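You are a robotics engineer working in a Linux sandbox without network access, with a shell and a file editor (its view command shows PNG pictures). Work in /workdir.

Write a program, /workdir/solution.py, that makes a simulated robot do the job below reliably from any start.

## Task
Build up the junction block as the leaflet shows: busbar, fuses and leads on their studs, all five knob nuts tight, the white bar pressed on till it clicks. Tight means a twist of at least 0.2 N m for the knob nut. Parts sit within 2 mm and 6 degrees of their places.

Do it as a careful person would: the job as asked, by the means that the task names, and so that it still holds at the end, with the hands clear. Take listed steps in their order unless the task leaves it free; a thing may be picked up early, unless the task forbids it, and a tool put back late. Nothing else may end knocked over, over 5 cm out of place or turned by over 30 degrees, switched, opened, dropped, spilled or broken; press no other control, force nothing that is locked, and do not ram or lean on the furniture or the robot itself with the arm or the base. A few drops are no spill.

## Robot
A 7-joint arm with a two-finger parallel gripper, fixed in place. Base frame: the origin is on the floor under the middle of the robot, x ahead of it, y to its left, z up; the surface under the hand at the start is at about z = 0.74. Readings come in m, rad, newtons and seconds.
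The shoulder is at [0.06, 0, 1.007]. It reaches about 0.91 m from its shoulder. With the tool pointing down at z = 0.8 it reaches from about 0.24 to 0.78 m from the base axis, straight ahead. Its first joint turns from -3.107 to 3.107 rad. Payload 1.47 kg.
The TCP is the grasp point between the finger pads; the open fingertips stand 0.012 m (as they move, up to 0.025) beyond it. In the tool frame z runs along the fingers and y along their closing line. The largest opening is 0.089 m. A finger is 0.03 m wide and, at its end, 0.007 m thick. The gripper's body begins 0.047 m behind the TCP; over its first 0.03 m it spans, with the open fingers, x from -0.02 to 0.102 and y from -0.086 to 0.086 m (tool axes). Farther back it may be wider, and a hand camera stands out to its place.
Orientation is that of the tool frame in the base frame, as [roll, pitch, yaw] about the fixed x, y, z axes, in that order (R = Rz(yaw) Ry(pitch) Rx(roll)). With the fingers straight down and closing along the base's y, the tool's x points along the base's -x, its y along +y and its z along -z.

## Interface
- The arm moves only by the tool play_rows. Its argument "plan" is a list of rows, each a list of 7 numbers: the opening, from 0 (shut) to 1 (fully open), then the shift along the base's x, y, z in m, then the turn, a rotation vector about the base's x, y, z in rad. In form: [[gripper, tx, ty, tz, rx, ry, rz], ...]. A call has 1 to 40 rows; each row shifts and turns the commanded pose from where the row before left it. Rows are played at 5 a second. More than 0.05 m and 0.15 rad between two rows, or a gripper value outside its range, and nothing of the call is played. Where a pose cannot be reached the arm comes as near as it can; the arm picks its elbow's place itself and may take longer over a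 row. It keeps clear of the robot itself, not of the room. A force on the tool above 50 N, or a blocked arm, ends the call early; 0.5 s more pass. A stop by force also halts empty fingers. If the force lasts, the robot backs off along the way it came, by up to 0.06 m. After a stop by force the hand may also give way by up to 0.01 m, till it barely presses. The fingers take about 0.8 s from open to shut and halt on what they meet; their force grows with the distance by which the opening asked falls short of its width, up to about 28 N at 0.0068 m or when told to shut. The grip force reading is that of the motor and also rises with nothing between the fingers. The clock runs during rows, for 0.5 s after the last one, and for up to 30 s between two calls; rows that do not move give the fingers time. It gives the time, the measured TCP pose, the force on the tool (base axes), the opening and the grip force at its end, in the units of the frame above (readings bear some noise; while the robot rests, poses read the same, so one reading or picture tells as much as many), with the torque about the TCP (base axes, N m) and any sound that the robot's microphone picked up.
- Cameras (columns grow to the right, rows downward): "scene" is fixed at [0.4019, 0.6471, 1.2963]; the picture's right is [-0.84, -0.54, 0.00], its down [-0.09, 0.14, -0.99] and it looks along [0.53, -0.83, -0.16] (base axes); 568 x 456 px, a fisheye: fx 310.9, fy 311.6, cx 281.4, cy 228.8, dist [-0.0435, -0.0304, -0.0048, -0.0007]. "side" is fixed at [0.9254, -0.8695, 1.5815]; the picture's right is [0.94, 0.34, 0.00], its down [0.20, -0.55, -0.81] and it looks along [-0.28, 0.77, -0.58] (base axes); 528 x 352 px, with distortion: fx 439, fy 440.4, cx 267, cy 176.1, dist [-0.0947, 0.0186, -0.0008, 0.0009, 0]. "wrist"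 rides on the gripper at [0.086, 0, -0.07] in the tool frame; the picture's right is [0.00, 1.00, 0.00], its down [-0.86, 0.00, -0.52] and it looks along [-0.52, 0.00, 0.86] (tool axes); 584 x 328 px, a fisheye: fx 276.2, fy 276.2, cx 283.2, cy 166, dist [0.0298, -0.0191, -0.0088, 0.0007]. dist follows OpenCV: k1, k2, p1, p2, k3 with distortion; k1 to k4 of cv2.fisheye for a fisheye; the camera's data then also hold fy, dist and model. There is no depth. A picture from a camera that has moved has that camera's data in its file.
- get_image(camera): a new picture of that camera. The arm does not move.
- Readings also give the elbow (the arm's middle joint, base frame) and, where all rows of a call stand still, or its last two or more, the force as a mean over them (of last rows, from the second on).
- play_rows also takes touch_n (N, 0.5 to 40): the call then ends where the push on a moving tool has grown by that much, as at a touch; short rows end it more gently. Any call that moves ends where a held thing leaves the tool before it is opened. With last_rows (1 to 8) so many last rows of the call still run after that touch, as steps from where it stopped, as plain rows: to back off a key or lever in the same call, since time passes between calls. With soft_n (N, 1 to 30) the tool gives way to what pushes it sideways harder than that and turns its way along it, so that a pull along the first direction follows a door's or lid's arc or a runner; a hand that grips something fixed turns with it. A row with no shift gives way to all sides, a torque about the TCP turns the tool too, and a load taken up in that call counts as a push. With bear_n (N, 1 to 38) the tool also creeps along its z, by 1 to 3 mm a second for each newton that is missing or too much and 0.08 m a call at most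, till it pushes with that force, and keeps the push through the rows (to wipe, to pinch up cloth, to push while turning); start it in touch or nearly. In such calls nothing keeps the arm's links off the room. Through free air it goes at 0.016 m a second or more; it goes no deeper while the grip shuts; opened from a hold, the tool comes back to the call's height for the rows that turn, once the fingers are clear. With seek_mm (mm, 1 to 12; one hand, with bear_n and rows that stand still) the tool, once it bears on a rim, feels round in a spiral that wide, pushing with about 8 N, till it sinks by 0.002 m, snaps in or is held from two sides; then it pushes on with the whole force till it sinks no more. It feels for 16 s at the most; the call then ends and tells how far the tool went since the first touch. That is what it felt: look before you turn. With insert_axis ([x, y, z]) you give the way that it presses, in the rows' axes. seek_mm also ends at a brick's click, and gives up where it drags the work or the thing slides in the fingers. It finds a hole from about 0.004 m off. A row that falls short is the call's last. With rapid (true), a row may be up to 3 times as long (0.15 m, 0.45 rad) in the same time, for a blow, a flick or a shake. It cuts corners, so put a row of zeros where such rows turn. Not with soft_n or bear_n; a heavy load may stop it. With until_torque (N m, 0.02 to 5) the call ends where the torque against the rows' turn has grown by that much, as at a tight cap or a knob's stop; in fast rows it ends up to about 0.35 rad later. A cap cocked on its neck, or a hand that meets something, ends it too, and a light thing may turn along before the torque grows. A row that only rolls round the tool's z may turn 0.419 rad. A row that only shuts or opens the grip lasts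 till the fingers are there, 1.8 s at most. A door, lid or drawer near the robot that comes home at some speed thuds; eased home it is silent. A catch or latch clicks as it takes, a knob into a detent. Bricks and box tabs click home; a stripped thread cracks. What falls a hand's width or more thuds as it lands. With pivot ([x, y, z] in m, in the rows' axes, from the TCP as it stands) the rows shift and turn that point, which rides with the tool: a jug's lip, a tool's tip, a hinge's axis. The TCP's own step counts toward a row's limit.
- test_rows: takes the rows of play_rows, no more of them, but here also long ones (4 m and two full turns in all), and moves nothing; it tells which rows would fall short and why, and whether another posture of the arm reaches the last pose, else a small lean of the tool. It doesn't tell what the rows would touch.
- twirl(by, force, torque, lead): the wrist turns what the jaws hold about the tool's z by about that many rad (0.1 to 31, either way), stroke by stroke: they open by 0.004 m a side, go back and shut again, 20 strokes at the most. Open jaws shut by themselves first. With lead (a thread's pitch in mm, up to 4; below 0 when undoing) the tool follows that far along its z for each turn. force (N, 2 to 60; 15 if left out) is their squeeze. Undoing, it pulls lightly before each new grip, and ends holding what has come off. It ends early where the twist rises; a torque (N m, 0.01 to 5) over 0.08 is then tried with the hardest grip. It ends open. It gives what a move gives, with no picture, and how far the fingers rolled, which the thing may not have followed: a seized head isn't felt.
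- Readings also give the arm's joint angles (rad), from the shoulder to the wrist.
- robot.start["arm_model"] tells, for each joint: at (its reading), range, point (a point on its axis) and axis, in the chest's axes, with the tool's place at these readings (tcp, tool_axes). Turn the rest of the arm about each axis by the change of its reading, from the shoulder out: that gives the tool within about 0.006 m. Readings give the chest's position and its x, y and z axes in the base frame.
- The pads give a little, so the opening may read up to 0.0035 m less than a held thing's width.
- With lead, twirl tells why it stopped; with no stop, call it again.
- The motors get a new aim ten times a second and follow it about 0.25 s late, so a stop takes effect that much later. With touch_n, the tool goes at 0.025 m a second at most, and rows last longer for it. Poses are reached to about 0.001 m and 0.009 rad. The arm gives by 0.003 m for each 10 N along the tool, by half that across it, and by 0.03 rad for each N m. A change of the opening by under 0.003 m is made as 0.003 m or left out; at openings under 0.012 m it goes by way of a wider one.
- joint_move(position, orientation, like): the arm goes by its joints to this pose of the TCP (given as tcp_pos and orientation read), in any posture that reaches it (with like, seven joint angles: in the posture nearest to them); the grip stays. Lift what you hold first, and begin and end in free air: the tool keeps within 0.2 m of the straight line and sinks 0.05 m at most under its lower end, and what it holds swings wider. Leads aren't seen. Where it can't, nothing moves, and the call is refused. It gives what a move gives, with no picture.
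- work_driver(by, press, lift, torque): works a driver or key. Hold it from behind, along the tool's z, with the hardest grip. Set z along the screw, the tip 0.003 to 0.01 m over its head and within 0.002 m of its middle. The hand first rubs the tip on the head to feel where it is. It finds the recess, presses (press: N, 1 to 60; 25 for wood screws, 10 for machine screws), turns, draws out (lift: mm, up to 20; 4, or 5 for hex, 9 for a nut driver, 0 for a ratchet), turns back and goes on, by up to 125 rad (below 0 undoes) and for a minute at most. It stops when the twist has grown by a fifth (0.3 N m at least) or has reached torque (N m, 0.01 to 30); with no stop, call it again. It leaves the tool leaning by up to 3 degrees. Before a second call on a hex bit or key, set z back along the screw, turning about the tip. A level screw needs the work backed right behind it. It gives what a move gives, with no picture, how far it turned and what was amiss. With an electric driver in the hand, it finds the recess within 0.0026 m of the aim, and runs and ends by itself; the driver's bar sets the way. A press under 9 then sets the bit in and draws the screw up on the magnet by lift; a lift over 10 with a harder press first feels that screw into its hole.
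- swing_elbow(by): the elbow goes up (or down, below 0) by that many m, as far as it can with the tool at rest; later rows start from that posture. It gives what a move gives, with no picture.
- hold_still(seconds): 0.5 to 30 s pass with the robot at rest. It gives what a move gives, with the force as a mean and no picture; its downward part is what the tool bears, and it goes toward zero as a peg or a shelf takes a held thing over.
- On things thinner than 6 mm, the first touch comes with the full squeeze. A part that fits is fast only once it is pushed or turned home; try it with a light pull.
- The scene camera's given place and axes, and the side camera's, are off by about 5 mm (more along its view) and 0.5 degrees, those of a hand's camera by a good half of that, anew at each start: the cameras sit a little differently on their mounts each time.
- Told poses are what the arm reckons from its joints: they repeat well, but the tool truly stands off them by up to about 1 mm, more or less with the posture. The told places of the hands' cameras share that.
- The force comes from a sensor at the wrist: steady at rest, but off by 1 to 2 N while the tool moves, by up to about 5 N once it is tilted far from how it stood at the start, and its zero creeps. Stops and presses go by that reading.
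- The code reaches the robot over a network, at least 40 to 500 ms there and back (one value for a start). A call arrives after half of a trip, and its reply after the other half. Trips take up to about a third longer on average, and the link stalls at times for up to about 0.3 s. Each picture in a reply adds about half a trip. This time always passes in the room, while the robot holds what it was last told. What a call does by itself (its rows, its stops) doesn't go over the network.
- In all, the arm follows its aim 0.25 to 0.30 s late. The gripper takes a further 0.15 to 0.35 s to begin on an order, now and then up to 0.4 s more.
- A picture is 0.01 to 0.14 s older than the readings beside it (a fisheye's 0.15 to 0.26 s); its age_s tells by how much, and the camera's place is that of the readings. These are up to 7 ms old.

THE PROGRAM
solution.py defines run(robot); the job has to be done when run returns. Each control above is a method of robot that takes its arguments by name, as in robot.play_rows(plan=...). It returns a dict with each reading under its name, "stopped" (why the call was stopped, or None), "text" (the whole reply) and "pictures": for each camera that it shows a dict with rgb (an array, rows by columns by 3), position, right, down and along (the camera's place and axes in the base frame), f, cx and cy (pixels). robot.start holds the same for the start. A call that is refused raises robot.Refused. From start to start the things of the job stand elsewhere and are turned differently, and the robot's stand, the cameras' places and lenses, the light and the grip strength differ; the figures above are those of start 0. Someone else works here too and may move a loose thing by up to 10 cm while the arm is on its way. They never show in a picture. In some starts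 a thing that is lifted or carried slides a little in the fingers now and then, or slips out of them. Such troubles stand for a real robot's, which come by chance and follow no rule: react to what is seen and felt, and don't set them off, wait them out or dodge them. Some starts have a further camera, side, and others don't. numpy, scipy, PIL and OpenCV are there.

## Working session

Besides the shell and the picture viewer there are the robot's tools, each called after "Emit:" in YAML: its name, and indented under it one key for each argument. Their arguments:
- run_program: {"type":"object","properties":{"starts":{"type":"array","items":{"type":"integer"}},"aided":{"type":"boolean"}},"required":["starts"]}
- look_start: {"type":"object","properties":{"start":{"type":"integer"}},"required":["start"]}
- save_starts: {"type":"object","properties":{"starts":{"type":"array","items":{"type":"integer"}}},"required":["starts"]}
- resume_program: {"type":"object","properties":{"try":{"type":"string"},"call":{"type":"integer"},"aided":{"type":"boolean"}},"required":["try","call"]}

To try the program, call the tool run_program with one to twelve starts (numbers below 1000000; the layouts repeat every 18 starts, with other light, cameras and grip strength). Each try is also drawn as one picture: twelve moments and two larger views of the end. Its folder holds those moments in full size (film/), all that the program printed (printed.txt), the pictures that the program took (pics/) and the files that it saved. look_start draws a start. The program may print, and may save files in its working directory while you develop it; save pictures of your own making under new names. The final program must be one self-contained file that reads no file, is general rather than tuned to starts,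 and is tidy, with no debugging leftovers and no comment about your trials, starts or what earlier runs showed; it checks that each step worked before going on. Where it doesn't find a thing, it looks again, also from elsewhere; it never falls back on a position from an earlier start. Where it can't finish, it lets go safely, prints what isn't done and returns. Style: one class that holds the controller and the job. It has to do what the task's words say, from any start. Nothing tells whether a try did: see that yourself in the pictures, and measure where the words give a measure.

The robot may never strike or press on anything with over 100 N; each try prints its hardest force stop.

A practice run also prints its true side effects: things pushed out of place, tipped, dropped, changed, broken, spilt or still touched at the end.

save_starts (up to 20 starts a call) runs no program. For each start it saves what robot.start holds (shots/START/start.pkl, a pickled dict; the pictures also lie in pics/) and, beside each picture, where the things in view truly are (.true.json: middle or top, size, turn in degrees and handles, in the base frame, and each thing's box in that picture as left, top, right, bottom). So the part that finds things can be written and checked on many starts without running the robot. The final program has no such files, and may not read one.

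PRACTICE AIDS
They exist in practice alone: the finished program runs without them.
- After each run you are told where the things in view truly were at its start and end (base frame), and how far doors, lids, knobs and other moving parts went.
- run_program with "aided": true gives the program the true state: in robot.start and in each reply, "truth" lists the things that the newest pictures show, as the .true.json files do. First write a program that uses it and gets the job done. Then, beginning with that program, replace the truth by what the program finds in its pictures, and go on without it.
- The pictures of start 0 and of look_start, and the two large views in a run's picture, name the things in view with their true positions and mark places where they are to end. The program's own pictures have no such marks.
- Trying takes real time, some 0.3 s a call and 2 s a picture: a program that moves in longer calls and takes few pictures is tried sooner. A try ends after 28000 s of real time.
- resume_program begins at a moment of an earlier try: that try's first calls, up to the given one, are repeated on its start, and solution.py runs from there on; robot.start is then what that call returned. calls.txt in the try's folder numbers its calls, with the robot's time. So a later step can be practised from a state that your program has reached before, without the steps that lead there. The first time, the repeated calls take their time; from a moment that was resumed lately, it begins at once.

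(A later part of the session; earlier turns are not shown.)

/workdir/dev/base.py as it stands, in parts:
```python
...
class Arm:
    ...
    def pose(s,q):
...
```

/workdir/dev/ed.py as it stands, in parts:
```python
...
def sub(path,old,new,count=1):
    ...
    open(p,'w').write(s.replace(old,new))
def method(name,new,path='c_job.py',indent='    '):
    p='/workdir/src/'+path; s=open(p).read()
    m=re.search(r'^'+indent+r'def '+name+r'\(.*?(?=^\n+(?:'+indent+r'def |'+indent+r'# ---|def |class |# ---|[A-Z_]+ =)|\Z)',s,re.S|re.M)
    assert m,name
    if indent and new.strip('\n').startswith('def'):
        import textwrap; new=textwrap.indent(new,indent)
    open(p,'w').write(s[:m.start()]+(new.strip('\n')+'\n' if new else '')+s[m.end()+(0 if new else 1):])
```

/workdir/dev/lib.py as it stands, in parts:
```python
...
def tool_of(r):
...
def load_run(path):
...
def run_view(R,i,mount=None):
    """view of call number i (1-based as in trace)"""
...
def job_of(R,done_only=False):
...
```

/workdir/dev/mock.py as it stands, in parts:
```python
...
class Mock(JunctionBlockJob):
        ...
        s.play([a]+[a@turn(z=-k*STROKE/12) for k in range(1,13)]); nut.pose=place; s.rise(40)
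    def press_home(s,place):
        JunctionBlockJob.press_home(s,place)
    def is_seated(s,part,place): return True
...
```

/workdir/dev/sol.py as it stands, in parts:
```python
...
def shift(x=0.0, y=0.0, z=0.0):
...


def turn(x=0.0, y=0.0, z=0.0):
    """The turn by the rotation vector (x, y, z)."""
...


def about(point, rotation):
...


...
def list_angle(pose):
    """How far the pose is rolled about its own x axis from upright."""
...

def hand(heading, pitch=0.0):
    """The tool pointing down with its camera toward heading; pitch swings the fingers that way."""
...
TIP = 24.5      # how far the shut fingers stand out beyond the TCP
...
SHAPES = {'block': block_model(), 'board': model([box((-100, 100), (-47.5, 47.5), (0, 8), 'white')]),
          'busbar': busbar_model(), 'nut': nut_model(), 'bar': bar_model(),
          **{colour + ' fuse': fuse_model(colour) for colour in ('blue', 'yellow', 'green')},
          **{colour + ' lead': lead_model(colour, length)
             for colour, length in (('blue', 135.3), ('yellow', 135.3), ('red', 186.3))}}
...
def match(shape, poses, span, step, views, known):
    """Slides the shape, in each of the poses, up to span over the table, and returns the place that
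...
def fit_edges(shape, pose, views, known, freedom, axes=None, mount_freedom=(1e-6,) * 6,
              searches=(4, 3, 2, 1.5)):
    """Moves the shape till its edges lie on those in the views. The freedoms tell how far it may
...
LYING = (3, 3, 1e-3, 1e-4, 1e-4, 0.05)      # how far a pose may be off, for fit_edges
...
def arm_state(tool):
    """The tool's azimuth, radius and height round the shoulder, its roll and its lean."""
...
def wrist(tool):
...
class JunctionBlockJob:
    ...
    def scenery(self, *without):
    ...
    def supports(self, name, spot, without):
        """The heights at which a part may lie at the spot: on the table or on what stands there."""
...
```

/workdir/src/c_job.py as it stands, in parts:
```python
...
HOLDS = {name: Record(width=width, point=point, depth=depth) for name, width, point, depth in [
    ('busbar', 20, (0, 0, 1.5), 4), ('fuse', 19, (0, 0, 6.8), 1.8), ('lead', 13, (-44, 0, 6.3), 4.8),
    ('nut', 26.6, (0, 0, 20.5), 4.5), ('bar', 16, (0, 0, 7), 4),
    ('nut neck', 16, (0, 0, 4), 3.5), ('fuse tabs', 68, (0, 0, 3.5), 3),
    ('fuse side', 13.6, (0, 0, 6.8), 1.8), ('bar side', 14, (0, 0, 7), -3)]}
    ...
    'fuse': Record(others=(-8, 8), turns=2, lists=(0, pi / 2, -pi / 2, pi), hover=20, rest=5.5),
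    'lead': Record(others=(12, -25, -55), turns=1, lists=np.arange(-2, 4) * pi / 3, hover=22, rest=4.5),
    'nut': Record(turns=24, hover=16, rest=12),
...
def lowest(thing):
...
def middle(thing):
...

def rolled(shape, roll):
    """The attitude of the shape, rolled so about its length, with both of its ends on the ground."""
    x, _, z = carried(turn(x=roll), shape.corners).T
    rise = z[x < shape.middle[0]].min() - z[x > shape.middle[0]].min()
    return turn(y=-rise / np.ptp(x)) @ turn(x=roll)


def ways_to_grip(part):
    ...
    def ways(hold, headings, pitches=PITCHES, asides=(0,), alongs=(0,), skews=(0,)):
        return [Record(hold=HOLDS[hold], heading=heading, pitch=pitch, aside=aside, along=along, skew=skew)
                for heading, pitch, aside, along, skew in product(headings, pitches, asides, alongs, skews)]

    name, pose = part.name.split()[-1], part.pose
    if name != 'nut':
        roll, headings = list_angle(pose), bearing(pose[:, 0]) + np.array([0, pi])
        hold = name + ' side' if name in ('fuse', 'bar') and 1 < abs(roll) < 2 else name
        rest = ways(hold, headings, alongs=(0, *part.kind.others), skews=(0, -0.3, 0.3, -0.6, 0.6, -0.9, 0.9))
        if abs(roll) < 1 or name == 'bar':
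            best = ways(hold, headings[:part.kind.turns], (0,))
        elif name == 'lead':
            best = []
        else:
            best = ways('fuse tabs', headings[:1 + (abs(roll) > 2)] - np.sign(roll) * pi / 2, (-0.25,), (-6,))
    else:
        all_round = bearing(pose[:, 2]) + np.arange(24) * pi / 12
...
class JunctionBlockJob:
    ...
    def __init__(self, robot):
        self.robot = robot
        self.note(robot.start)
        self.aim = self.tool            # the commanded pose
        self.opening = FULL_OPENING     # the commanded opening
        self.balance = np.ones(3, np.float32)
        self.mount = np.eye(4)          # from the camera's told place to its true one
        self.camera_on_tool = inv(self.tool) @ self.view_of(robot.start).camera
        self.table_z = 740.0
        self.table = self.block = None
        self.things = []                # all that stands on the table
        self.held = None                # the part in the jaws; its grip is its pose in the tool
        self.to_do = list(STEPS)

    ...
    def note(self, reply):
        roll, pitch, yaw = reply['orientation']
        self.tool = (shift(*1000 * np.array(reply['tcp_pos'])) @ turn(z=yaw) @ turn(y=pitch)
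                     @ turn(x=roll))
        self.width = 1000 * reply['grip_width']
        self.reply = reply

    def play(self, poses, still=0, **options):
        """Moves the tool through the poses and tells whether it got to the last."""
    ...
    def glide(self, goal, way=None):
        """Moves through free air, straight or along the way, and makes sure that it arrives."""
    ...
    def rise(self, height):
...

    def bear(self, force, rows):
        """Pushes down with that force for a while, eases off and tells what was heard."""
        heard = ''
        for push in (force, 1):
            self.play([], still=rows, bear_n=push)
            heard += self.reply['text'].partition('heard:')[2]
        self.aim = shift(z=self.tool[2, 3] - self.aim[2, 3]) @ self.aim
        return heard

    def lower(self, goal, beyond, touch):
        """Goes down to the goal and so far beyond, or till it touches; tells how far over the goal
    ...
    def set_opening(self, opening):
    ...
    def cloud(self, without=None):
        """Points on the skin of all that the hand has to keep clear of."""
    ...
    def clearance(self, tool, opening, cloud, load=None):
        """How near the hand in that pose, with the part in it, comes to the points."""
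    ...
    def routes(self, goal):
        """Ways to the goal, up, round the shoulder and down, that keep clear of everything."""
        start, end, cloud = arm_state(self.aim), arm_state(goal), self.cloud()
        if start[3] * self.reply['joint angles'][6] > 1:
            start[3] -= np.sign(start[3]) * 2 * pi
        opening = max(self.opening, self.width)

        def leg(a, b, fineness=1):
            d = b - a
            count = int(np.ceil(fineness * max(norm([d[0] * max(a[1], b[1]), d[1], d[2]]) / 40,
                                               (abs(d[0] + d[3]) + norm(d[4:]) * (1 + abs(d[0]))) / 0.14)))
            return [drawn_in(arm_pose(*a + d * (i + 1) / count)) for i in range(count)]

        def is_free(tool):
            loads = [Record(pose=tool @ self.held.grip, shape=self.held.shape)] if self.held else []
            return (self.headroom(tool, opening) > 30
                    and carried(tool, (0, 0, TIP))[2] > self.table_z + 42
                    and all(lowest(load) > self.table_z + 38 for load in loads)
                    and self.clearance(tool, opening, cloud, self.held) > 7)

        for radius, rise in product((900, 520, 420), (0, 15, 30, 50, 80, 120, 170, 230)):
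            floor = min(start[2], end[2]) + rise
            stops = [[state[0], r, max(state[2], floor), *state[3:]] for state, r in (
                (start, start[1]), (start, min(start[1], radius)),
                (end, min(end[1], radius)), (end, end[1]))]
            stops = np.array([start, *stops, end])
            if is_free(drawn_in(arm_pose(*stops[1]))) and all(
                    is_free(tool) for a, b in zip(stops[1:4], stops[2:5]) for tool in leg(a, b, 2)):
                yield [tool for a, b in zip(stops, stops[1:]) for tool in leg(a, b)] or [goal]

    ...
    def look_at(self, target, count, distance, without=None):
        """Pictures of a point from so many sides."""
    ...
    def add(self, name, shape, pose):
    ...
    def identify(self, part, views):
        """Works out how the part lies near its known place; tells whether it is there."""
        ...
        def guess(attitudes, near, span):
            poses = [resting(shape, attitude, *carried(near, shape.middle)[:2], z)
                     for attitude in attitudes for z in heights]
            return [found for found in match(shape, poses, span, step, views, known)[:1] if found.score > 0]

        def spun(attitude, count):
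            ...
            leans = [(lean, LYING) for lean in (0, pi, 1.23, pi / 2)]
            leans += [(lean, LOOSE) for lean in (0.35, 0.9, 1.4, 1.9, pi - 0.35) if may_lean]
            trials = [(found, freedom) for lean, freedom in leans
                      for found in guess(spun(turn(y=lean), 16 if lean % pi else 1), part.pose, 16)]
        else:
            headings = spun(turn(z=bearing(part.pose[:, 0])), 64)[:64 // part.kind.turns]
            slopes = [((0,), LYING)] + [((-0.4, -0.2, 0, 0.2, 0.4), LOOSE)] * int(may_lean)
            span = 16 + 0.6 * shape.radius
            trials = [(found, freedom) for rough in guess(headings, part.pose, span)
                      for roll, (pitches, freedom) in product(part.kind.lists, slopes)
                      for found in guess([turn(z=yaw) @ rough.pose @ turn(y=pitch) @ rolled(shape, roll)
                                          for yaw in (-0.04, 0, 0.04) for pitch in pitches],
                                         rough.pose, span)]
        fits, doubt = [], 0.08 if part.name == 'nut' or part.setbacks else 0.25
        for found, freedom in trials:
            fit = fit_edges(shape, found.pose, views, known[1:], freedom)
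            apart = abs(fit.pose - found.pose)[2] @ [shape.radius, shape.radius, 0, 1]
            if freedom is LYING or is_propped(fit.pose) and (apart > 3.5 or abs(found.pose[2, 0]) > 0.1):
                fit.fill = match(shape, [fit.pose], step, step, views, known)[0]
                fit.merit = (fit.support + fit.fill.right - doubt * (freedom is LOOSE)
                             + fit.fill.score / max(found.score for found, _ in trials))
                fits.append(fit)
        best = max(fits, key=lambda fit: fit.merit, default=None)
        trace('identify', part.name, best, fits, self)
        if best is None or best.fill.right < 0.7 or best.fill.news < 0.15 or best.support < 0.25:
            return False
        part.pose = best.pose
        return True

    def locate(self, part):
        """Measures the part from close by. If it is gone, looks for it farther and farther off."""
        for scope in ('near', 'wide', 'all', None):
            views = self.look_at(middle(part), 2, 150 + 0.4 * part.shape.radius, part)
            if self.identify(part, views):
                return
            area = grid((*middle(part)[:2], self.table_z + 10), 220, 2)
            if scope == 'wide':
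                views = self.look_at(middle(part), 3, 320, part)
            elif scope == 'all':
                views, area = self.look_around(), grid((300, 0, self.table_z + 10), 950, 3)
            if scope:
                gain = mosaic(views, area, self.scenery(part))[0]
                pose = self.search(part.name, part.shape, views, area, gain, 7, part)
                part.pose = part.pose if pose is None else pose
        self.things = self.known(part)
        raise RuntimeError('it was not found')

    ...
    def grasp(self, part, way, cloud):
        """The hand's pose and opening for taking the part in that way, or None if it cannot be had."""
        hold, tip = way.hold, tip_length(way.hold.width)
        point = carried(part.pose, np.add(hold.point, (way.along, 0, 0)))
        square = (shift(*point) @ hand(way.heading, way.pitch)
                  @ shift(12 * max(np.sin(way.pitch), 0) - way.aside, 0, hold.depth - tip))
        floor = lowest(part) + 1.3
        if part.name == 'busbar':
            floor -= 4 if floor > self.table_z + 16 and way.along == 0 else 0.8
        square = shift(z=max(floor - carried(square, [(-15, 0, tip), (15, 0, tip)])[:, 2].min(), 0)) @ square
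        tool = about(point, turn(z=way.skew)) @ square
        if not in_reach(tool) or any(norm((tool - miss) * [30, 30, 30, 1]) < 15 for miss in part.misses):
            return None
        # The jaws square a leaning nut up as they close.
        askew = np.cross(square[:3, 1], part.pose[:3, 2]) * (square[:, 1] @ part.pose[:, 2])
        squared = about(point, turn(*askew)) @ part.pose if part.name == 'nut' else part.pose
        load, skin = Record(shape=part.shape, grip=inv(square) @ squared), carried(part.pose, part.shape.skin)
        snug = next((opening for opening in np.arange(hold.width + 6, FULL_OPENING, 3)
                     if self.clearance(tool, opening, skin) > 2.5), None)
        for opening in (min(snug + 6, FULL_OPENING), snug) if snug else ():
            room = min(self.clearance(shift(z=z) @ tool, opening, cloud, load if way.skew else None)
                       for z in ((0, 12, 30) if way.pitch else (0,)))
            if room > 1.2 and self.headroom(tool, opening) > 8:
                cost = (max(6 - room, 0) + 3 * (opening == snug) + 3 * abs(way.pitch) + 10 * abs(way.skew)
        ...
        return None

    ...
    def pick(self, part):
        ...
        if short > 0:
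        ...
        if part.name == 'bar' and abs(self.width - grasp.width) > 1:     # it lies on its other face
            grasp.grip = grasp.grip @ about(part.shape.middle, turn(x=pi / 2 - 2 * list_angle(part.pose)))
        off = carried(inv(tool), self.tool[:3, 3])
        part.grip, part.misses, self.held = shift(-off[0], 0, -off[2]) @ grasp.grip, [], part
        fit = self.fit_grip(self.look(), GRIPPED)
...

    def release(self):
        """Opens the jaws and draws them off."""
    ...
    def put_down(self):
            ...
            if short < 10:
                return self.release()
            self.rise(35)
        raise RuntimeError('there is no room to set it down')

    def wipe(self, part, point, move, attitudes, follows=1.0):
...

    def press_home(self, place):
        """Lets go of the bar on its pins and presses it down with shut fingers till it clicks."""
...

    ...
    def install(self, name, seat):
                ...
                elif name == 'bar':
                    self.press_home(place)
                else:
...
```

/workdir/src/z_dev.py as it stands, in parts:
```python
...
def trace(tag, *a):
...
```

View /workdir/v/a.png

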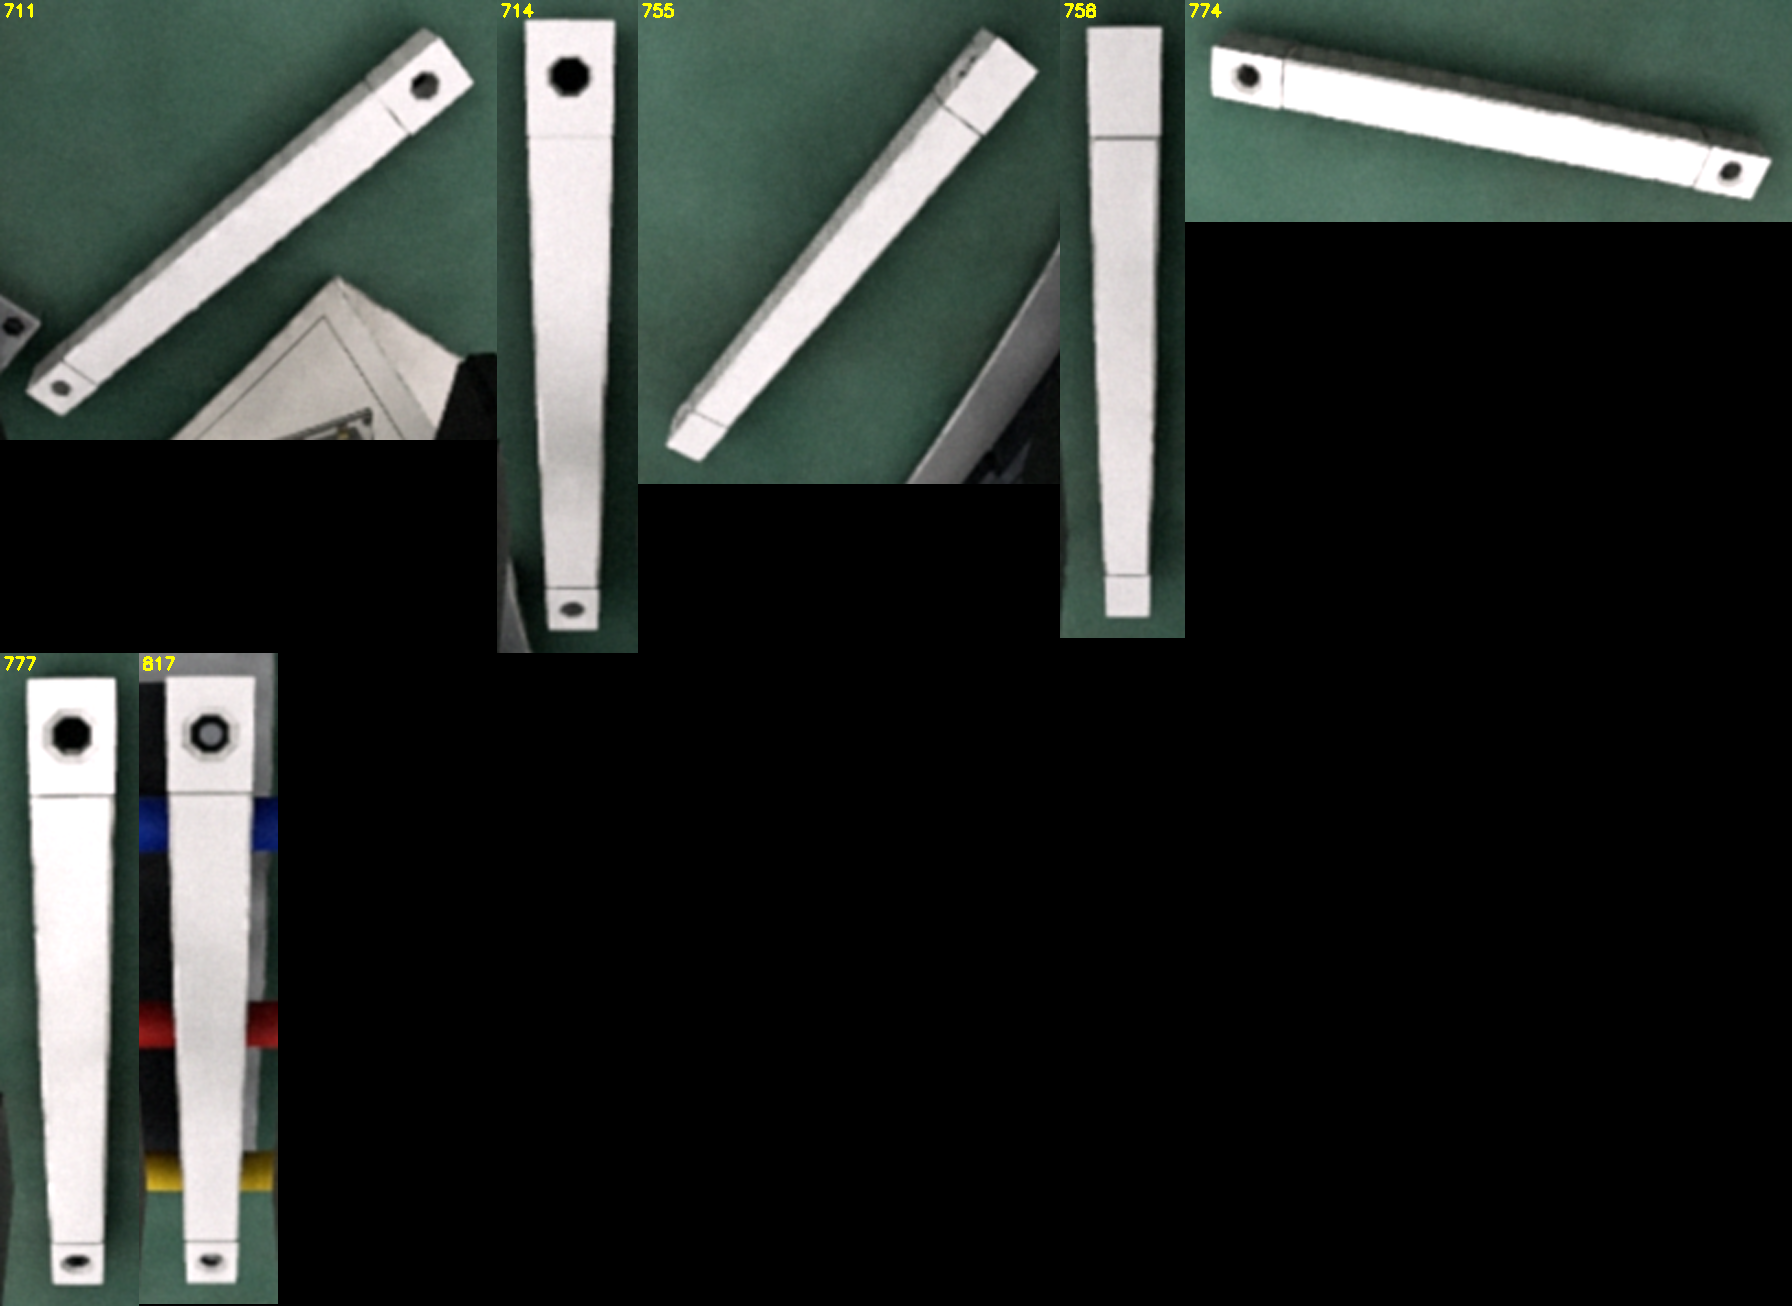

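```bash
cd /workdir/dev && cat > e8.py <<'E'
from ed import *
J='c_job.py'
# heights: the two best
sub(J,"""            return [found for found in match(shape, poses, span, step, views, known)[:1] if found.score > 0]
""","""            best_by_height = {}
            for found in match(shape, poses, span, step, views, known):
                best_by_height.setdefault(round(lowest(Record(shape=shape, pose=found.pose))), found)
            return [found for found in best_by_height.values() if found.score > 0][:2]
""")
sub(J,"for rough in guess(headings, part.pose, span)\n","for rough in guess(headings, part.pose, span)[:1]\n")
sub(J,"views = self.look_at(middle(part), 2, 150","views = self.look_at(middle(part), 3, 150")
# the bar's faces
sub(J,"""        part.pose = best.pose
        return True
""","""        # The bar's top and bottom look alike, so it is taken to lie nearest to its known attitude.
        twins = [best.pose @ half_turn(shape, axis) for axis in np.eye(3) if part.name == 'bar']
        part.pose = min([best.pose, *twins], key=lambda pose: norm((pose - part.pose)[:3, :3]))
        return True
""")
sub(J,"def rolled(shape, roll):",'''def half_turn(shape, axis):
    return about(shape.middle, turn(*pi * np.array(axis)))


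def rolled(shape, roll):''')
sub(J,"""            grasp.grip = grasp.grip @ about(part.shape.middle, turn(x=pi / 2 - 2 * list_angle(part.pose)))
""","""            roll = pi / 2 if self.width < grasp.width else -list_angle(part.pose)
            grasp.grip = grasp.grip @ about(part.shape.middle, turn(x=roll))
""")
sub(J,"""        self.robot = robot
        self.note""","""        self.robot = robot
        self.heard = ''                 # the sounds since the last part was picked up
        self.note""")
sub(J,"""        self.reply = reply
""","""        self.heard += reply.get('text', '').partition('heard:')[2].partition('\\n')[0]
        self.reply = reply
""")
method('bear','''
def bear(self, force, rows):
    """Pushes down with that force for a while and eases off."""
    for push in (force, 1):
        self.play([], still=rows, bear_n=push)
    self.aim = shift(z=self.tool[2, 3] - self.aim[2, 3]) @ self.aim
''')
sub(J,"part.grip, part.misses, self.held = shift(-off[0], 0, -off[2]) @ grasp.grip, [], part","part.grip, part.misses = shift(-off[0], 0, -off[2]) @ grasp.grip, []\n        self.held, self.heard = part, ''")
method('press_home','''
def press_home(self, bar, place):
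    """Lets go of the bar on its pins and presses it down with shut fingers till it clicks."""
    self.release()
    self.set_opening(0)
    for along, force in ((0, 31), (0, 38), (-55, 34), (55, 34)):
        point = place @ shift(along, 0, bar.shape.high[2] + TIP)
        tool = min((point @ hand(heading) for heading in (0, pi)), key=lambda tool: norm(tool - self.aim))
        self.glide(shift(z=15) @ tool)
        self.lower(tool, 4, 4)
        self.bear(force, 9)
        trace('press', force, self.heard, tool, self)
        if 'snap' in self.heard or 'click' in self.heard:
            self.rise(20)
            return self.set_opening(40)
    bar.pose = place @ half_turn(bar.shape, (1, 0, 0))
    raise RuntimeError('it did not click, so it is taken to lie upside down')
''')
sub(J,"self.press_home(place)","self.press_home(part, place)")
# descent
sub(J,"""                    is_free(tool) for a, b in zip(stops[1:4], stops[2:5]) for tool in leg(a, b, 2)):
""","""                    is_free(tool) for a, b in zip(stops[1:4], stops[2:5]) for tool in leg(a, b, 2)) and all(
                    self.clearance(tool, opening, cloud) > 1 for tool in leg(stops[4], end, 4)):
""")
sub(J,"((0, 12, 30) if way.pitch else (0,))","((0, 11, 23, 35) if way.pitch else (0,))")
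sub(J,"""        else:
            self.release()

    def withdraw""","""        elif self.tool[2, 3] < self.table_z + 160:
            self.release()

    def withdraw""")
sub(J,"others=(12, -25, -55)","others=(12, -25, -55, -83, -134)")
sub(J,"""        rest = ways(hold, headings, alongs=(0, *part.kind.others),""","""        alongs = [along for along in part.kind.others if HOLDS[hold].point[0] + along > part.shape.low[0]]
        rest = ways(hold, headings, alongs=(0, *alongs),""")
E
python e8.py && sed -i 's/def bear(s,f,r): return .snap./def bear(s,f,r): s.heard="snap"/; s/def press_home(s,place)/def press_home(s,part,place)/; s/JunctionBlockJob.press_home(s,place)/JunctionBlockJob.press_home(s,part,place)/' mock.py && cat > t38.py <<'E'
from lib import *
R=load_run('035_start90'); J=job_of(R); J.things=[t for t in J.things if t.name in('block','leaflet') or t.done and t.name!='nut']
L=R['log']; st=next(e[2] for e in L[:360][::-1] if 'tcp_pos' in e[2]); T=tool_of(st); cloud=J.cloud()
for r in L[360][1]['plan']:
    T=shift(*1000*np.array(r[1:4]))@about(T[:3,3],turn(*r[4:]))@T; print(T[:3,3],round(J.clearance(T,r[0]*88.8,cloud),1),round(r[0]*88.8))
R=load_run('035_start98'); J=job_of(R); J.things=[t for t in J.things if t.name!='busbar']
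p=J.add('busbar',SHAPES['busbar'],[t[3] for t in R['trace'] if t[0]==70][0]); J.identify(p,[run_view(R,i) for i in (67,70)])
E
python t38.py; cd ..; grep -h "inspect.*w=20" runs/035_*/trace.txt | grep -o "tilt.*" | tr '\n' ' '; grep -B6 -A3 "!!.*passed its limit" runs/035_start96/trace.txt | cut -c1-200
```

```text
[621.59 123.35 828.51] 1.3 31
[621.77 124.7  829.52] 0.6 31
[621.95 126.05 830.53] 2.7 31
[622.12 127.41 831.54] 4.1 31
[622.3  128.76 832.56] 4.8 31
[622.46 130.12 833.57] 5.0 31
[622.63 131.48 834.58] 4.0 31
[622.79 132.84 835.59] 2.8 31
[622.95 134.2  836.6 ] 4.8 31
[623.11 135.56 837.61] 8.8 31
[623.26 136.92 838.62] 12.4 31
[623.41 138.29 839.63] 16.2 31
[623.56 139.65 840.65] 20.3 31
[623.7  141.02 841.66] 21.1 31
[623.84 142.39 842.67] 20.1 31
[623.98 143.76 843.68] 18.2 31
[623.98 143.76 843.68] 18.2 31
[623.98 143.76 843.68] 18.2 31
  identify busbar (array([ 403.4, -439.3,  749.6]), 'tilt 0 sup 0.41 right 0.90 news 0.83') [(0, 748, 0.41, 2.31), (10, 748, 0.55, 2.15), (0, 740, 0.0, 1.91)]
tilt 0 tilt 0 tilt 0 tilt 0 tilt 0 tilt 179 tilt 179 #1094 t=2068 identify bar at [459.9  -0.7 805.2] yaw -90 tilt 4.6 list -5 sup 0.74 right 0.97 news 0.89 [(4, 2.63), (0, 2.54), (89, 2.53)] TRUE [0.1 0.7 0.8] tilt 180
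#1097 t=2075 hover [-0.31  0.16 -0.  ] sup 0.86 right 0.98 cost 1.0 state [ -0.   399.91 825.67  -1.57   0.     0.  ] q7 1.567
#1100 t=2080 gripped short 0.0 F=[ 1.  -0.7  0. ] Tz=-0.02 w=15.9 
#1101 t=2080 reference [0.1 0.3 -0.0 | [0.  0.1 0.2]] 0.85  w=15.9 TRUE [-0.5 -0.5 -0.8] tilt 180
#1105 t=2084 inspect [-0.0 -0.1 -0.0 | [ 0.   0.  -0.1]] 0.82 [-0.0 -0.1 -0.3 | [-0.   0.3 -0.1]] 0.84 px 0.0 w=15.9 TRUE [-0.4 -0.2 -0.8] tilt 176
#1107 t=2087 thread short 5.5 block [0.12 0.04] sup 0.42 off [-0.54 -0.13  5.5 ] F=[ 0.5 -0.4 -0.7] Tz=-0.05 w=15.9
#1113 t=2098 !! play_rows stopped in row 3: the force on the tool passed its limit at 50 N (the readings are from after the stop); the commanded pose is now the measured one [] [0.4626, -0.0003, 0.836
#1114 t=2100 press 31  [ 2.69  0.28 -0.1 ] F=[ 1.  -0.6  1. ] Tz=-0.02 w=0.0  []
#1118 t=2109 press 38  [ 0.19 -0.12  0.1 ] F=[-0.3 -0.6  4.6] Tz=-0.01 w=0.0  []
#1122 t=2118 press 34  [-0.5   0.18 -0.  ] F=[-0.2 -0.7  3.8] Tz=-0.01 w=0.0  []
```

```bash
cd /workdir/dev && cat > t38.py <<'E'
from lib import *
R=load_run('035_start90'); J=job_of(R); J.things=[t for t in J.things if t.name in('block','leaflet') or t.done and t.name!='nut']
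L=R['log']; print([(i+1,L[i][0]) for i in range(356,362)]); st=next(e[2] for e in L[:360][::-1] if e[0]=='play_rows'); T=tool_of(st); cloud=J.cloud(); print(T[:3,3],arm_state(T))
for r in L[360][1]['plan'][:10]:
    T=shift(*1000*np.array(r[1:4]))@about(T[:3,3],turn(*r[4:]))@T; print(T[:3,3],round(J.clearance(T,r[0]*88.8,cloud),1),round(r[0]*88.8),arm_state(T)[3:],np.round(wrist(T)))
print(L[360][2]['text'][:700])
R=load_run('035_start98'); J=job_of(R); J.things=[t for t in J.things if t.name!='busbar']
P=[t[3] for t in R['trace'] if t[0]==70][0]; V=[run_view(R,i) for i in (67,70)]
for z in (0,8,14,18,22):
    Q=P.copy(); Q[2,3]=740+z
    r=match(SHAPES['busbar'],[turn_@Q for turn_ in [about(Q[:3,3],turn(z=a)) for a in (-.02,0,.02)]],20,1,V,J.scenery())[0]; f=fit_edges(SHAPES['busbar'],r.pose,V,J.things,LYING)
    print(z,r.score,r.news,r.right,f.support,f.pose[:3,3])
print(J.supports('busbar',P[:3,3],None))
E
python t38.py
```

```text
[(357, 'test_rows'), (358, 'play_rows'), (359, 'get_image'), (360, 'test_rows'), (361, 'play_rows'), (362, 'play_rows')]
[621.4 122.  827.5] [  0.21 574.5  827.5    2.     0.    -0.  ]
[621.59 123.35 828.51] 1.3 31 [ 1.86  0.   -0.  ] [ 547.  106. 1075.]
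[621.77 124.7  829.52] 0.6 31 [ 1.72  0.   -0.  ] [ 547.  108. 1076.]
[621.95 126.05 830.53] 2.7 31 [ 1.58  0.   -0.  ] [ 547.  109. 1077.]
[622.12 127.41 831.54] 4.1 31 [ 1.44  0.   -0.  ] [ 547.  110. 1078.]
[622.3  128.76 832.56] 4.8 31 [ 1.3  0.  -0. ] [ 547.  111. 1079.]
[622.46 130.12 833.57] 5.0 31 [ 1.16  0.   -0.  ] [ 548.  113. 1080.]
[622.63 131.48 834.58] 4.0 31 [ 1.02  0.   -0.  ] [ 548.  114. 1081.]
[622.79 132.84 835.59] 2.8 31 [ 0.88 -0.   -0.  ] [ 548.  115. 1082.]
[622.95 134.2  836.6 ] 4.8 31 [ 0.74 -0.   -0.  ] [ 548.  117. 1083.]
[623.11 135.56 837.61] 8.8 31 [ 0.6 -0.  -0. ] [ 548.  118. 1084.]
t: 987.4
tcp_pos: [0.6058, 0.1115, 0.8325]
orientation: [-3.072, 0.044, 1.387]
ft_force: [-2.4, -1.0, 0.7]
ft_torque: [0.0, 0.01, 0.06]
grip_width: 0.0332
grasp_force: 0.1
joint angles: [-0.054, 0.52, 0.304, 1.747, -0.194, 0.986, -1.054]
elbow: [0.2501, 0.0059, 1.2359]
joints allow a turn about the tool's z of: [4.712, -2.443]
chest position: [-0.0002, -0.0001, 1.0071]
chest axes: [[1.0, 0.0001, 0.0002], [-0.0001, 1.0, 0.0001], [-0.0002, -0.0001, 1.0]]
stops so far: 1, the hardest at 57 N
stopped in row 8: the force on the tool passed its limit at 57 N (the readings are from after the stop); the commanded pose is now the measured one
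0 0.17962071299552917 0.8800898624392088 0.92641807 0.0 [ 400.37 -438.15  740.  ]
8 0.18171462416648865 0.8110230093505332 0.8899397 0.39766211772903454 [ 403.35 -439.35  748.  ]
14 0.18181487172842026 0.7533185769679195 0.85781497 0.5335603292866293 [ 405.18 -441.61  754.  ]
18 0.1747778356075287 0.6876458349651215 0.8216228 0.6562653757256042 [ 405.91 -443.07  758.  ]
22 0.16233272850513458 0.6057715298699594 0.7813888 0.44150042255279615 [ 407.25 -444.58  762.  ]
[np.float64(740.1), np.float64(748.1), np.float64(758.1)]
```

```bash
cd /workdir; ls; wc -l src/*; cat dev/mk.sh; ls dev dev/tests
```

```text
__pycache__
dev
old
pics
runs
shots
solution.py
src
start0
v
  260 src/a_geometry.py
  246 src/b_vision.py
  994 src/c_job.py
   93 src/z_dev.py
 1593 total
#!/bin/bash
cat /workdir/src/[a-z]_*.py ${1:+/workdir/dev/tests/$1.py} > /workdir/solution.py && python -m py_compile /workdir/solution.py && wc -l /workdir/solution.py
mkdir -p /workdir/old && cp /workdir/solution.py /workdir/old/$(date +%d_%H%M%S).py
dev:
aim.py
base.py
bench.py
cal.py
cal2.py
col.py
e1.py
e2.py
e3.py
e6.py
e7.py
e8.py
ed.py
exp_seek.py
fing.py
fit.py
ins.py
leaf.py
lib.py
m3.py
m4.py
mk.sh
mock.py
mock2.py
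mos.py
q.py
q2.py
reach.py
sheet.py
sol.py
summ.py
t1.py
t10.py
t2.py
t20.py
t3.py
t30.py
t31.py
t32.py
t33.py
t34.py
t35.py
t36.py
t37.py
t38.py
t4.py
t5.py
t6.py
t7.py
t8.py
t9.py
tests
v1.py

dev/tests:
bar.txt
common.txt
cur.py
env.py
inject.py
onblock.txt
right.py
right2.py
roll.txt
tip.py
```

```bash
cd /workdir; cat src/a_geometry.py
```

```text
"""Builds up the junction block: busbar, two fuses, three leads, five knob nuts, white bar.

Everything is found with the wrist camera, by comparing its pictures with solid models of the
things on the table. Lengths are in mm, angles in rad, and poses are 4 x 4 matrices.
"""
from itertools import islice, product
from types import SimpleNamespace as Record

import cv2
import numpy as np
from numpy import pi
from numpy.linalg import inv, norm
from scipy.spatial import cKDTree

# ---------------------------------------------------------------------------------------- poses


def shift(x=0.0, y=0.0, z=0.0):
    pose = np.eye(4)
    pose[:3, 3] = x, y, z
    return pose


def turn(x=0.0, y=0.0, z=0.0):
    """The turn by the rotation vector (x, y, z)."""
    pose = np.eye(4)
    pose[:3, :3] = cv2.Rodrigues(np.array([x, y, z], float))[0]
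    return pose


def about(point, rotation):
    return shift(*point) @ rotation @ shift(*-point)


def rotation_vector(pose):
    return cv2.Rodrigues(np.ascontiguousarray(pose[:3, :3]))[0].ravel()


def carried(pose, points):
    return np.asarray(points, float) @ pose[:3, :3].T + pose[:3, 3]


def bearing(vector):
    return np.arctan2(vector[1], vector[0])


def wrapped(angle):
    return (angle + pi) % (2 * pi) - pi


def tilt(pose):
    """The angle between the pose's z axis and the vertical."""
    return np.arccos(np.clip(pose[2, 2], -1, 1))


def list_angle(pose):
    """How far the pose is rolled about its own x axis from upright."""
    return np.arctan2(pose[2, 1], pose[2, 2])


def hand(heading, pitch=0.0):
    """The tool pointing down with its camera toward heading; pitch swings the fingers that way."""
    return turn(z=heading) @ turn(y=-pitch) @ np.diag([1.0, -1.0, -1.0, 1.0])


# --------------------------------------------------------------------------------------- solids

# How each material may look in a picture that is balanced to make the mat look like MAT.
MAT = (70, 98, 84)
GREYS = [(12, 12, 12), (30, 31, 31), (52, 53, 55), (85, 85, 87), (130, 132, 134), (185, 188, 192),
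         (240, 240, 240)]
LOOKS = {
    'mat': [MAT, (40, 58, 49), (105, 135, 120)],
    'black': GREYS[:3],
    'slate': GREYS[:4],
    'white': GREYS[3:],
    'steel': GREYS[2:],
    'yellow': [(200, 190, 60), (130, 118, 30), (235, 230, 120)],
    'blue': [(43, 70, 155), (25, 40, 90), (90, 120, 190)],
    'red': [(175, 58, 55), (100, 25, 22)],
    'green': [(45, 112, 64), (55, 160, 85), (105, 175, 125)],
    'copper': [(126, 65, 29), (215, 140, 80), (70, 40, 18)],
    'brass': [(150, 115, 45), (66, 50, 20), (130, 118, 30), (70, 40, 18)],
}
MATERIALS = [*LOOKS, 'any']
SAMPLES = sorted({rgb for looks in LOOKS.values() for rgb in looks})
SAMPLE_USE = np.array([[rgb in looks for looks in LOOKS.values()] for rgb in SAMPLES], np.float32)


def prism(bottom, top, material):
    """The convex solid between two polygons. With the material None it is a hole."""
    bottom, top = np.array(bottom, float), np.array(top, float)
    n = len(bottom)
    i, j = np.arange(n), np.roll(np.arange(n), -1)
    corners = np.vstack([bottom, top])
    normals = np.vstack([np.cross(bottom[j] - bottom, top - bottom)]
                        + [np.cross(end[1] - end[0], end[2] - end[1]) for end in (bottom, top)])
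    on_face = np.vstack([bottom, bottom[:1], top[:1]])
    outward = np.sign(((on_face - corners.mean(0)) * normals).sum(1))
    normals *= (outward / norm(normals, axis=1))[:, None]
    return Record(
        corners=corners, material=material,
        planes=np.c_[normals, -(normals * on_face).sum(1)],
        edges=np.vstack([np.c_[i, j], np.c_[i + n, j + n], np.c_[j, j + n]]),
        edge_faces=np.vstack([np.c_[i, np.full(n, n)], np.c_[i, np.full(n, n + 1)], np.c_[i, j]]))


def box(xs, ys, zs, material, inset=(0, 0)):
    """A box whose bottom and top may be drawn in all round."""
    (x0, x1), (y0, y1) = sorted(xs), sorted(ys)
    return prism(*[[(x0 + c, y0 + c, z), (x1 - c, y0 + c, z), (x1 - c, y1 - c, z),
                    (x0 + c, y1 - c, z)] for z, c in zip(zs, inset)], material)


def bevelled_box(xs, ys, zs, material, bevel):
    return [box(xs, ys, (zs[0], zs[1] - bevel), material),
            box(xs, ys, (zs[1] - bevel, zs[1]), material, (0, bevel))]


def ring(radius, sides):
    angles = np.arange(sides) * 2 * pi / sides
    return radius * np.c_[np.cos(angles), np.sin(angles)]


def post(x, y, zs, radius, material, top_radius=None):
    """An upright cylinder or cone."""
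    return prism(*[np.c_[ring(r, 24) + (x, y), np.full(24, z)]
                   for z, r in zip(zs, (radius, top_radius or radius))], material)


def rod(xs, z, radius, material, sides=24):
    """A cylinder along x."""
    return prism(*[np.c_[np.full(sides, x), ring(radius, sides) + (0, z)] for x in xs], material)


def between(a, b, spacing):
    """Evenly spread points on the lines from the points a to the points b."""
    count = int(np.ceil(np.max(norm(b - a, axis=-1)) / spacing))
    return (a + np.multiply.outer((np.arange(count) + 0.5) / count, b - a)).reshape(-1, 3)


def model(solids, spacing=3.0):
    """A shape: its solids, points on their edges for the camera and on their skin for the hand."""
    marks, skin = [], []
    for solid in solids:
        for (a, b), faces in zip(solid.corners[solid.edges], solid.planes[solid.edge_faces]):
            sharp = faces[0, :3] @ faces[1, :3] < 0.75
            if sharp or solid.material:
                marks += [[*point, *(b - a) / norm(b - a), *faces.ravel(), sharp,
                           solid.material is None] for point in between(a, b, spacing / 2)]
        if solid.material:
            ends = np.array(np.split(solid.corners, 2)).swapaxes(0, 1)
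            rims = np.vstack([ends, between(ends, np.roll(ends, 1, 0), spacing).reshape(-1, 2, 3)])
            skin += [rims.reshape(-1, 3), between(rims, rims.mean(0), 2 * spacing),
                     between(rims[:, 0], rims[:, 1], spacing)]
    skin = np.vstack(skin)
    skin = skin[np.unique((skin / spacing * 1.5).round(), axis=0, return_index=True)[1]]
    corners = np.vstack([solid.corners for solid in solids if solid.material])
    low, high = corners.min(0), corners.max(0)
    return Record(solids=solids, marks=np.array(marks), skin=skin, corners=corners, low=low,
                  high=high, middle=(low + high) / 2, radius=norm(high - low) / 2)


# --------------------------------------------------------------------------------------- things

DECK = 30.0
STUDS = [(0, 55, 40), (0, 0, 40), (0, -55, 40), (-51, 55, 43), (-51, -55, 43)]


def block_model():
    """The origin lies on the table under the middle rear stud; x points away from the cradle."""
    solids = [box((-153.6, 32.6), (-107.7, 107.7), (0, 7.6), 'white'),
              *bevelled_box((-73, 22.6), (-88, 88), (7.6, DECK), 'slate', 3),
              box((-144, -73), (-88, 88), (7.6, 20.6), 'slate'),
              box((-144, -128), (-88, 88), (20.6, 44.2), 'slate')]
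    for x, y, seat in STUDS:
        solids += [post(x, y, (DECK, seat), 11, 'slate'),
                   post(x, y, (seat, seat + 13.2), 4, 'steel')]
    for side in (1, -1):
        solids += [box((-144, -128), (side * a, side * b), (44.2, 59), 'slate')
                   for a, b in ((7.25, 47.75), (62.25, 88))]
        solids += [post(-136, side * 77, (59, 66.2), 3.6, 'steel'),
                   post(-136, side * 77, (66.2, 70), 3.6, 'steel', 2)]
        solids += [post(x, side * 101.5, (7.6, 10.5), 3.5, 'slate') for x in (-147, 25.8)]
    return model(solids, 4.0)


def busbar_model():
    return model([box((-67, 67), (-10, 10), (0, 3), 'copper')]
                 + [post(x, 0, (0, 3), 4.5, None) for x in (-55, 0, 55)])


def fuse_model(colour):
    solids = bevelled_box((-14, 14), (-9.5, 9.5), (0, 13.6), colour, 1.5)
    for side in (1, -1):
        solids += [box((side * 14, side * 20.7), (-7, 7), (3, 4.1), 'steel'),
                   post(side * 25.5, 0, (3, 4.1), 8.5, 'steel'),
                   post(side * 25.5, 0, (3, 4.1), 4.4, None)]
    return model(solids)


def lead_model(colour, length):
    """The origin lies under the middle of the ring; the cable runs along -x."""
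    wedge = [[(x, -half, low), (x, half, low), (x, half, high), (x, -half, high)]
             for x, half, low, high in ((-12.5, 6.5, 0, 2.4), (-18, 3.2, 0.8, 11.8))]
    return model([post(0, 0, (0, 2.4), 9, 'steel'), post(0, 0, (0, 2.4), 4.35, None),
                  box((-12.5, -6.2), (-6.5, 6.5), (0, 2.4), 'steel'), prism(*wedge, 'steel'),
                  rod((-29.5, -18), 6.3, 6.3, 'steel', 6), rod((-51.7, -29.5), 6.3, 6.5, 'black'),
                  rod((16.5 - length, -51.7), 6.3, 6.3, colour),
                  rod((5.7 - length, 16.5 - length), 6.3, 6.3, 'white'),
                  rod((-length, 5.7 - length), 6.3, 6.3, colour)])


def nut_model():
    return model([post(0, 0, (0, 4.8), 7.8, 'brass'), post(0, 0, (4.8, 15.8), 7.9, 'black', 8.9),
                  post(0, 0, (15.8, 26.3), 13.45, 'black'),
                  post(0, 0, (26.3, 27.5), 13.45, 'black', 12.4)])


def bar_model():
    return model([box((-88, 88), (-8, 8), (0, 14), 'white')]
                 + [post(x, 0, (0, 14), 3.9, None) for x in (-77, 77)])


def leaflet_model(material):
    """The origin lies in the middle of the foot of the printed face, which leans toward +x. The
    skin stands off, the more the higher, to keep the arm well away."""
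    section = [(0, 0), (193, 0), (160, 265)]
    shape = model([prism(*[[(x, y, z) for x, z in section] for y in (-210, 210)], material)], 8.0)
    shape.skin += shape.skin[:, 2:] * (shape.skin * (0, 1 / 2500, 0) + (-0.1, 0, 0.06))
    return shape


TIP = 24.5      # how far the shut fingers stand out beyond the TCP
FULL_OPENING = 88.8


def tip_length(opening):
    return np.interp(opening, [31, 53, 70, 89], [TIP, 22.5, 18.7, 12.6])


def finger_boxes(opening):
    """Low and high corners of the boxes that make up the finger on the tool's +y side."""
    return np.array([[(-half, opening / 2, -47), (half, opening / 2 + thick, tip_length(opening) - back)]
                     for half, thick, back in ((15, 7, 0), (15, 12.5, 13), (19, 22, 36), (20, 45, 52))])


def body_boxes(opening):
    """The same for the rest of the hand, with its camera."""
    half = 58 + 0.32 * opening
    return np.array([[(-20, 0, -77), (102, half, -47)], [(-45, 0, -130), (120, half, -77)],
                     [(-45, 0, -280), (45, 50, -130)]])


SHAPES = {'block': block_model(), 'board': model([box((-100, 100), (-47.5, 47.5), (0, 8), 'white')]),
          'busbar': busbar_model(), 'nut': nut_model(), 'bar': bar_model(),
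          **{colour + ' fuse': fuse_model(colour) for colour in ('blue', 'yellow', 'green')},
          **{colour + ' lead': lead_model(colour, length)
             for colour, length in (('blue', 135.3), ('yellow', 135.3), ('red', 186.3))}}
```

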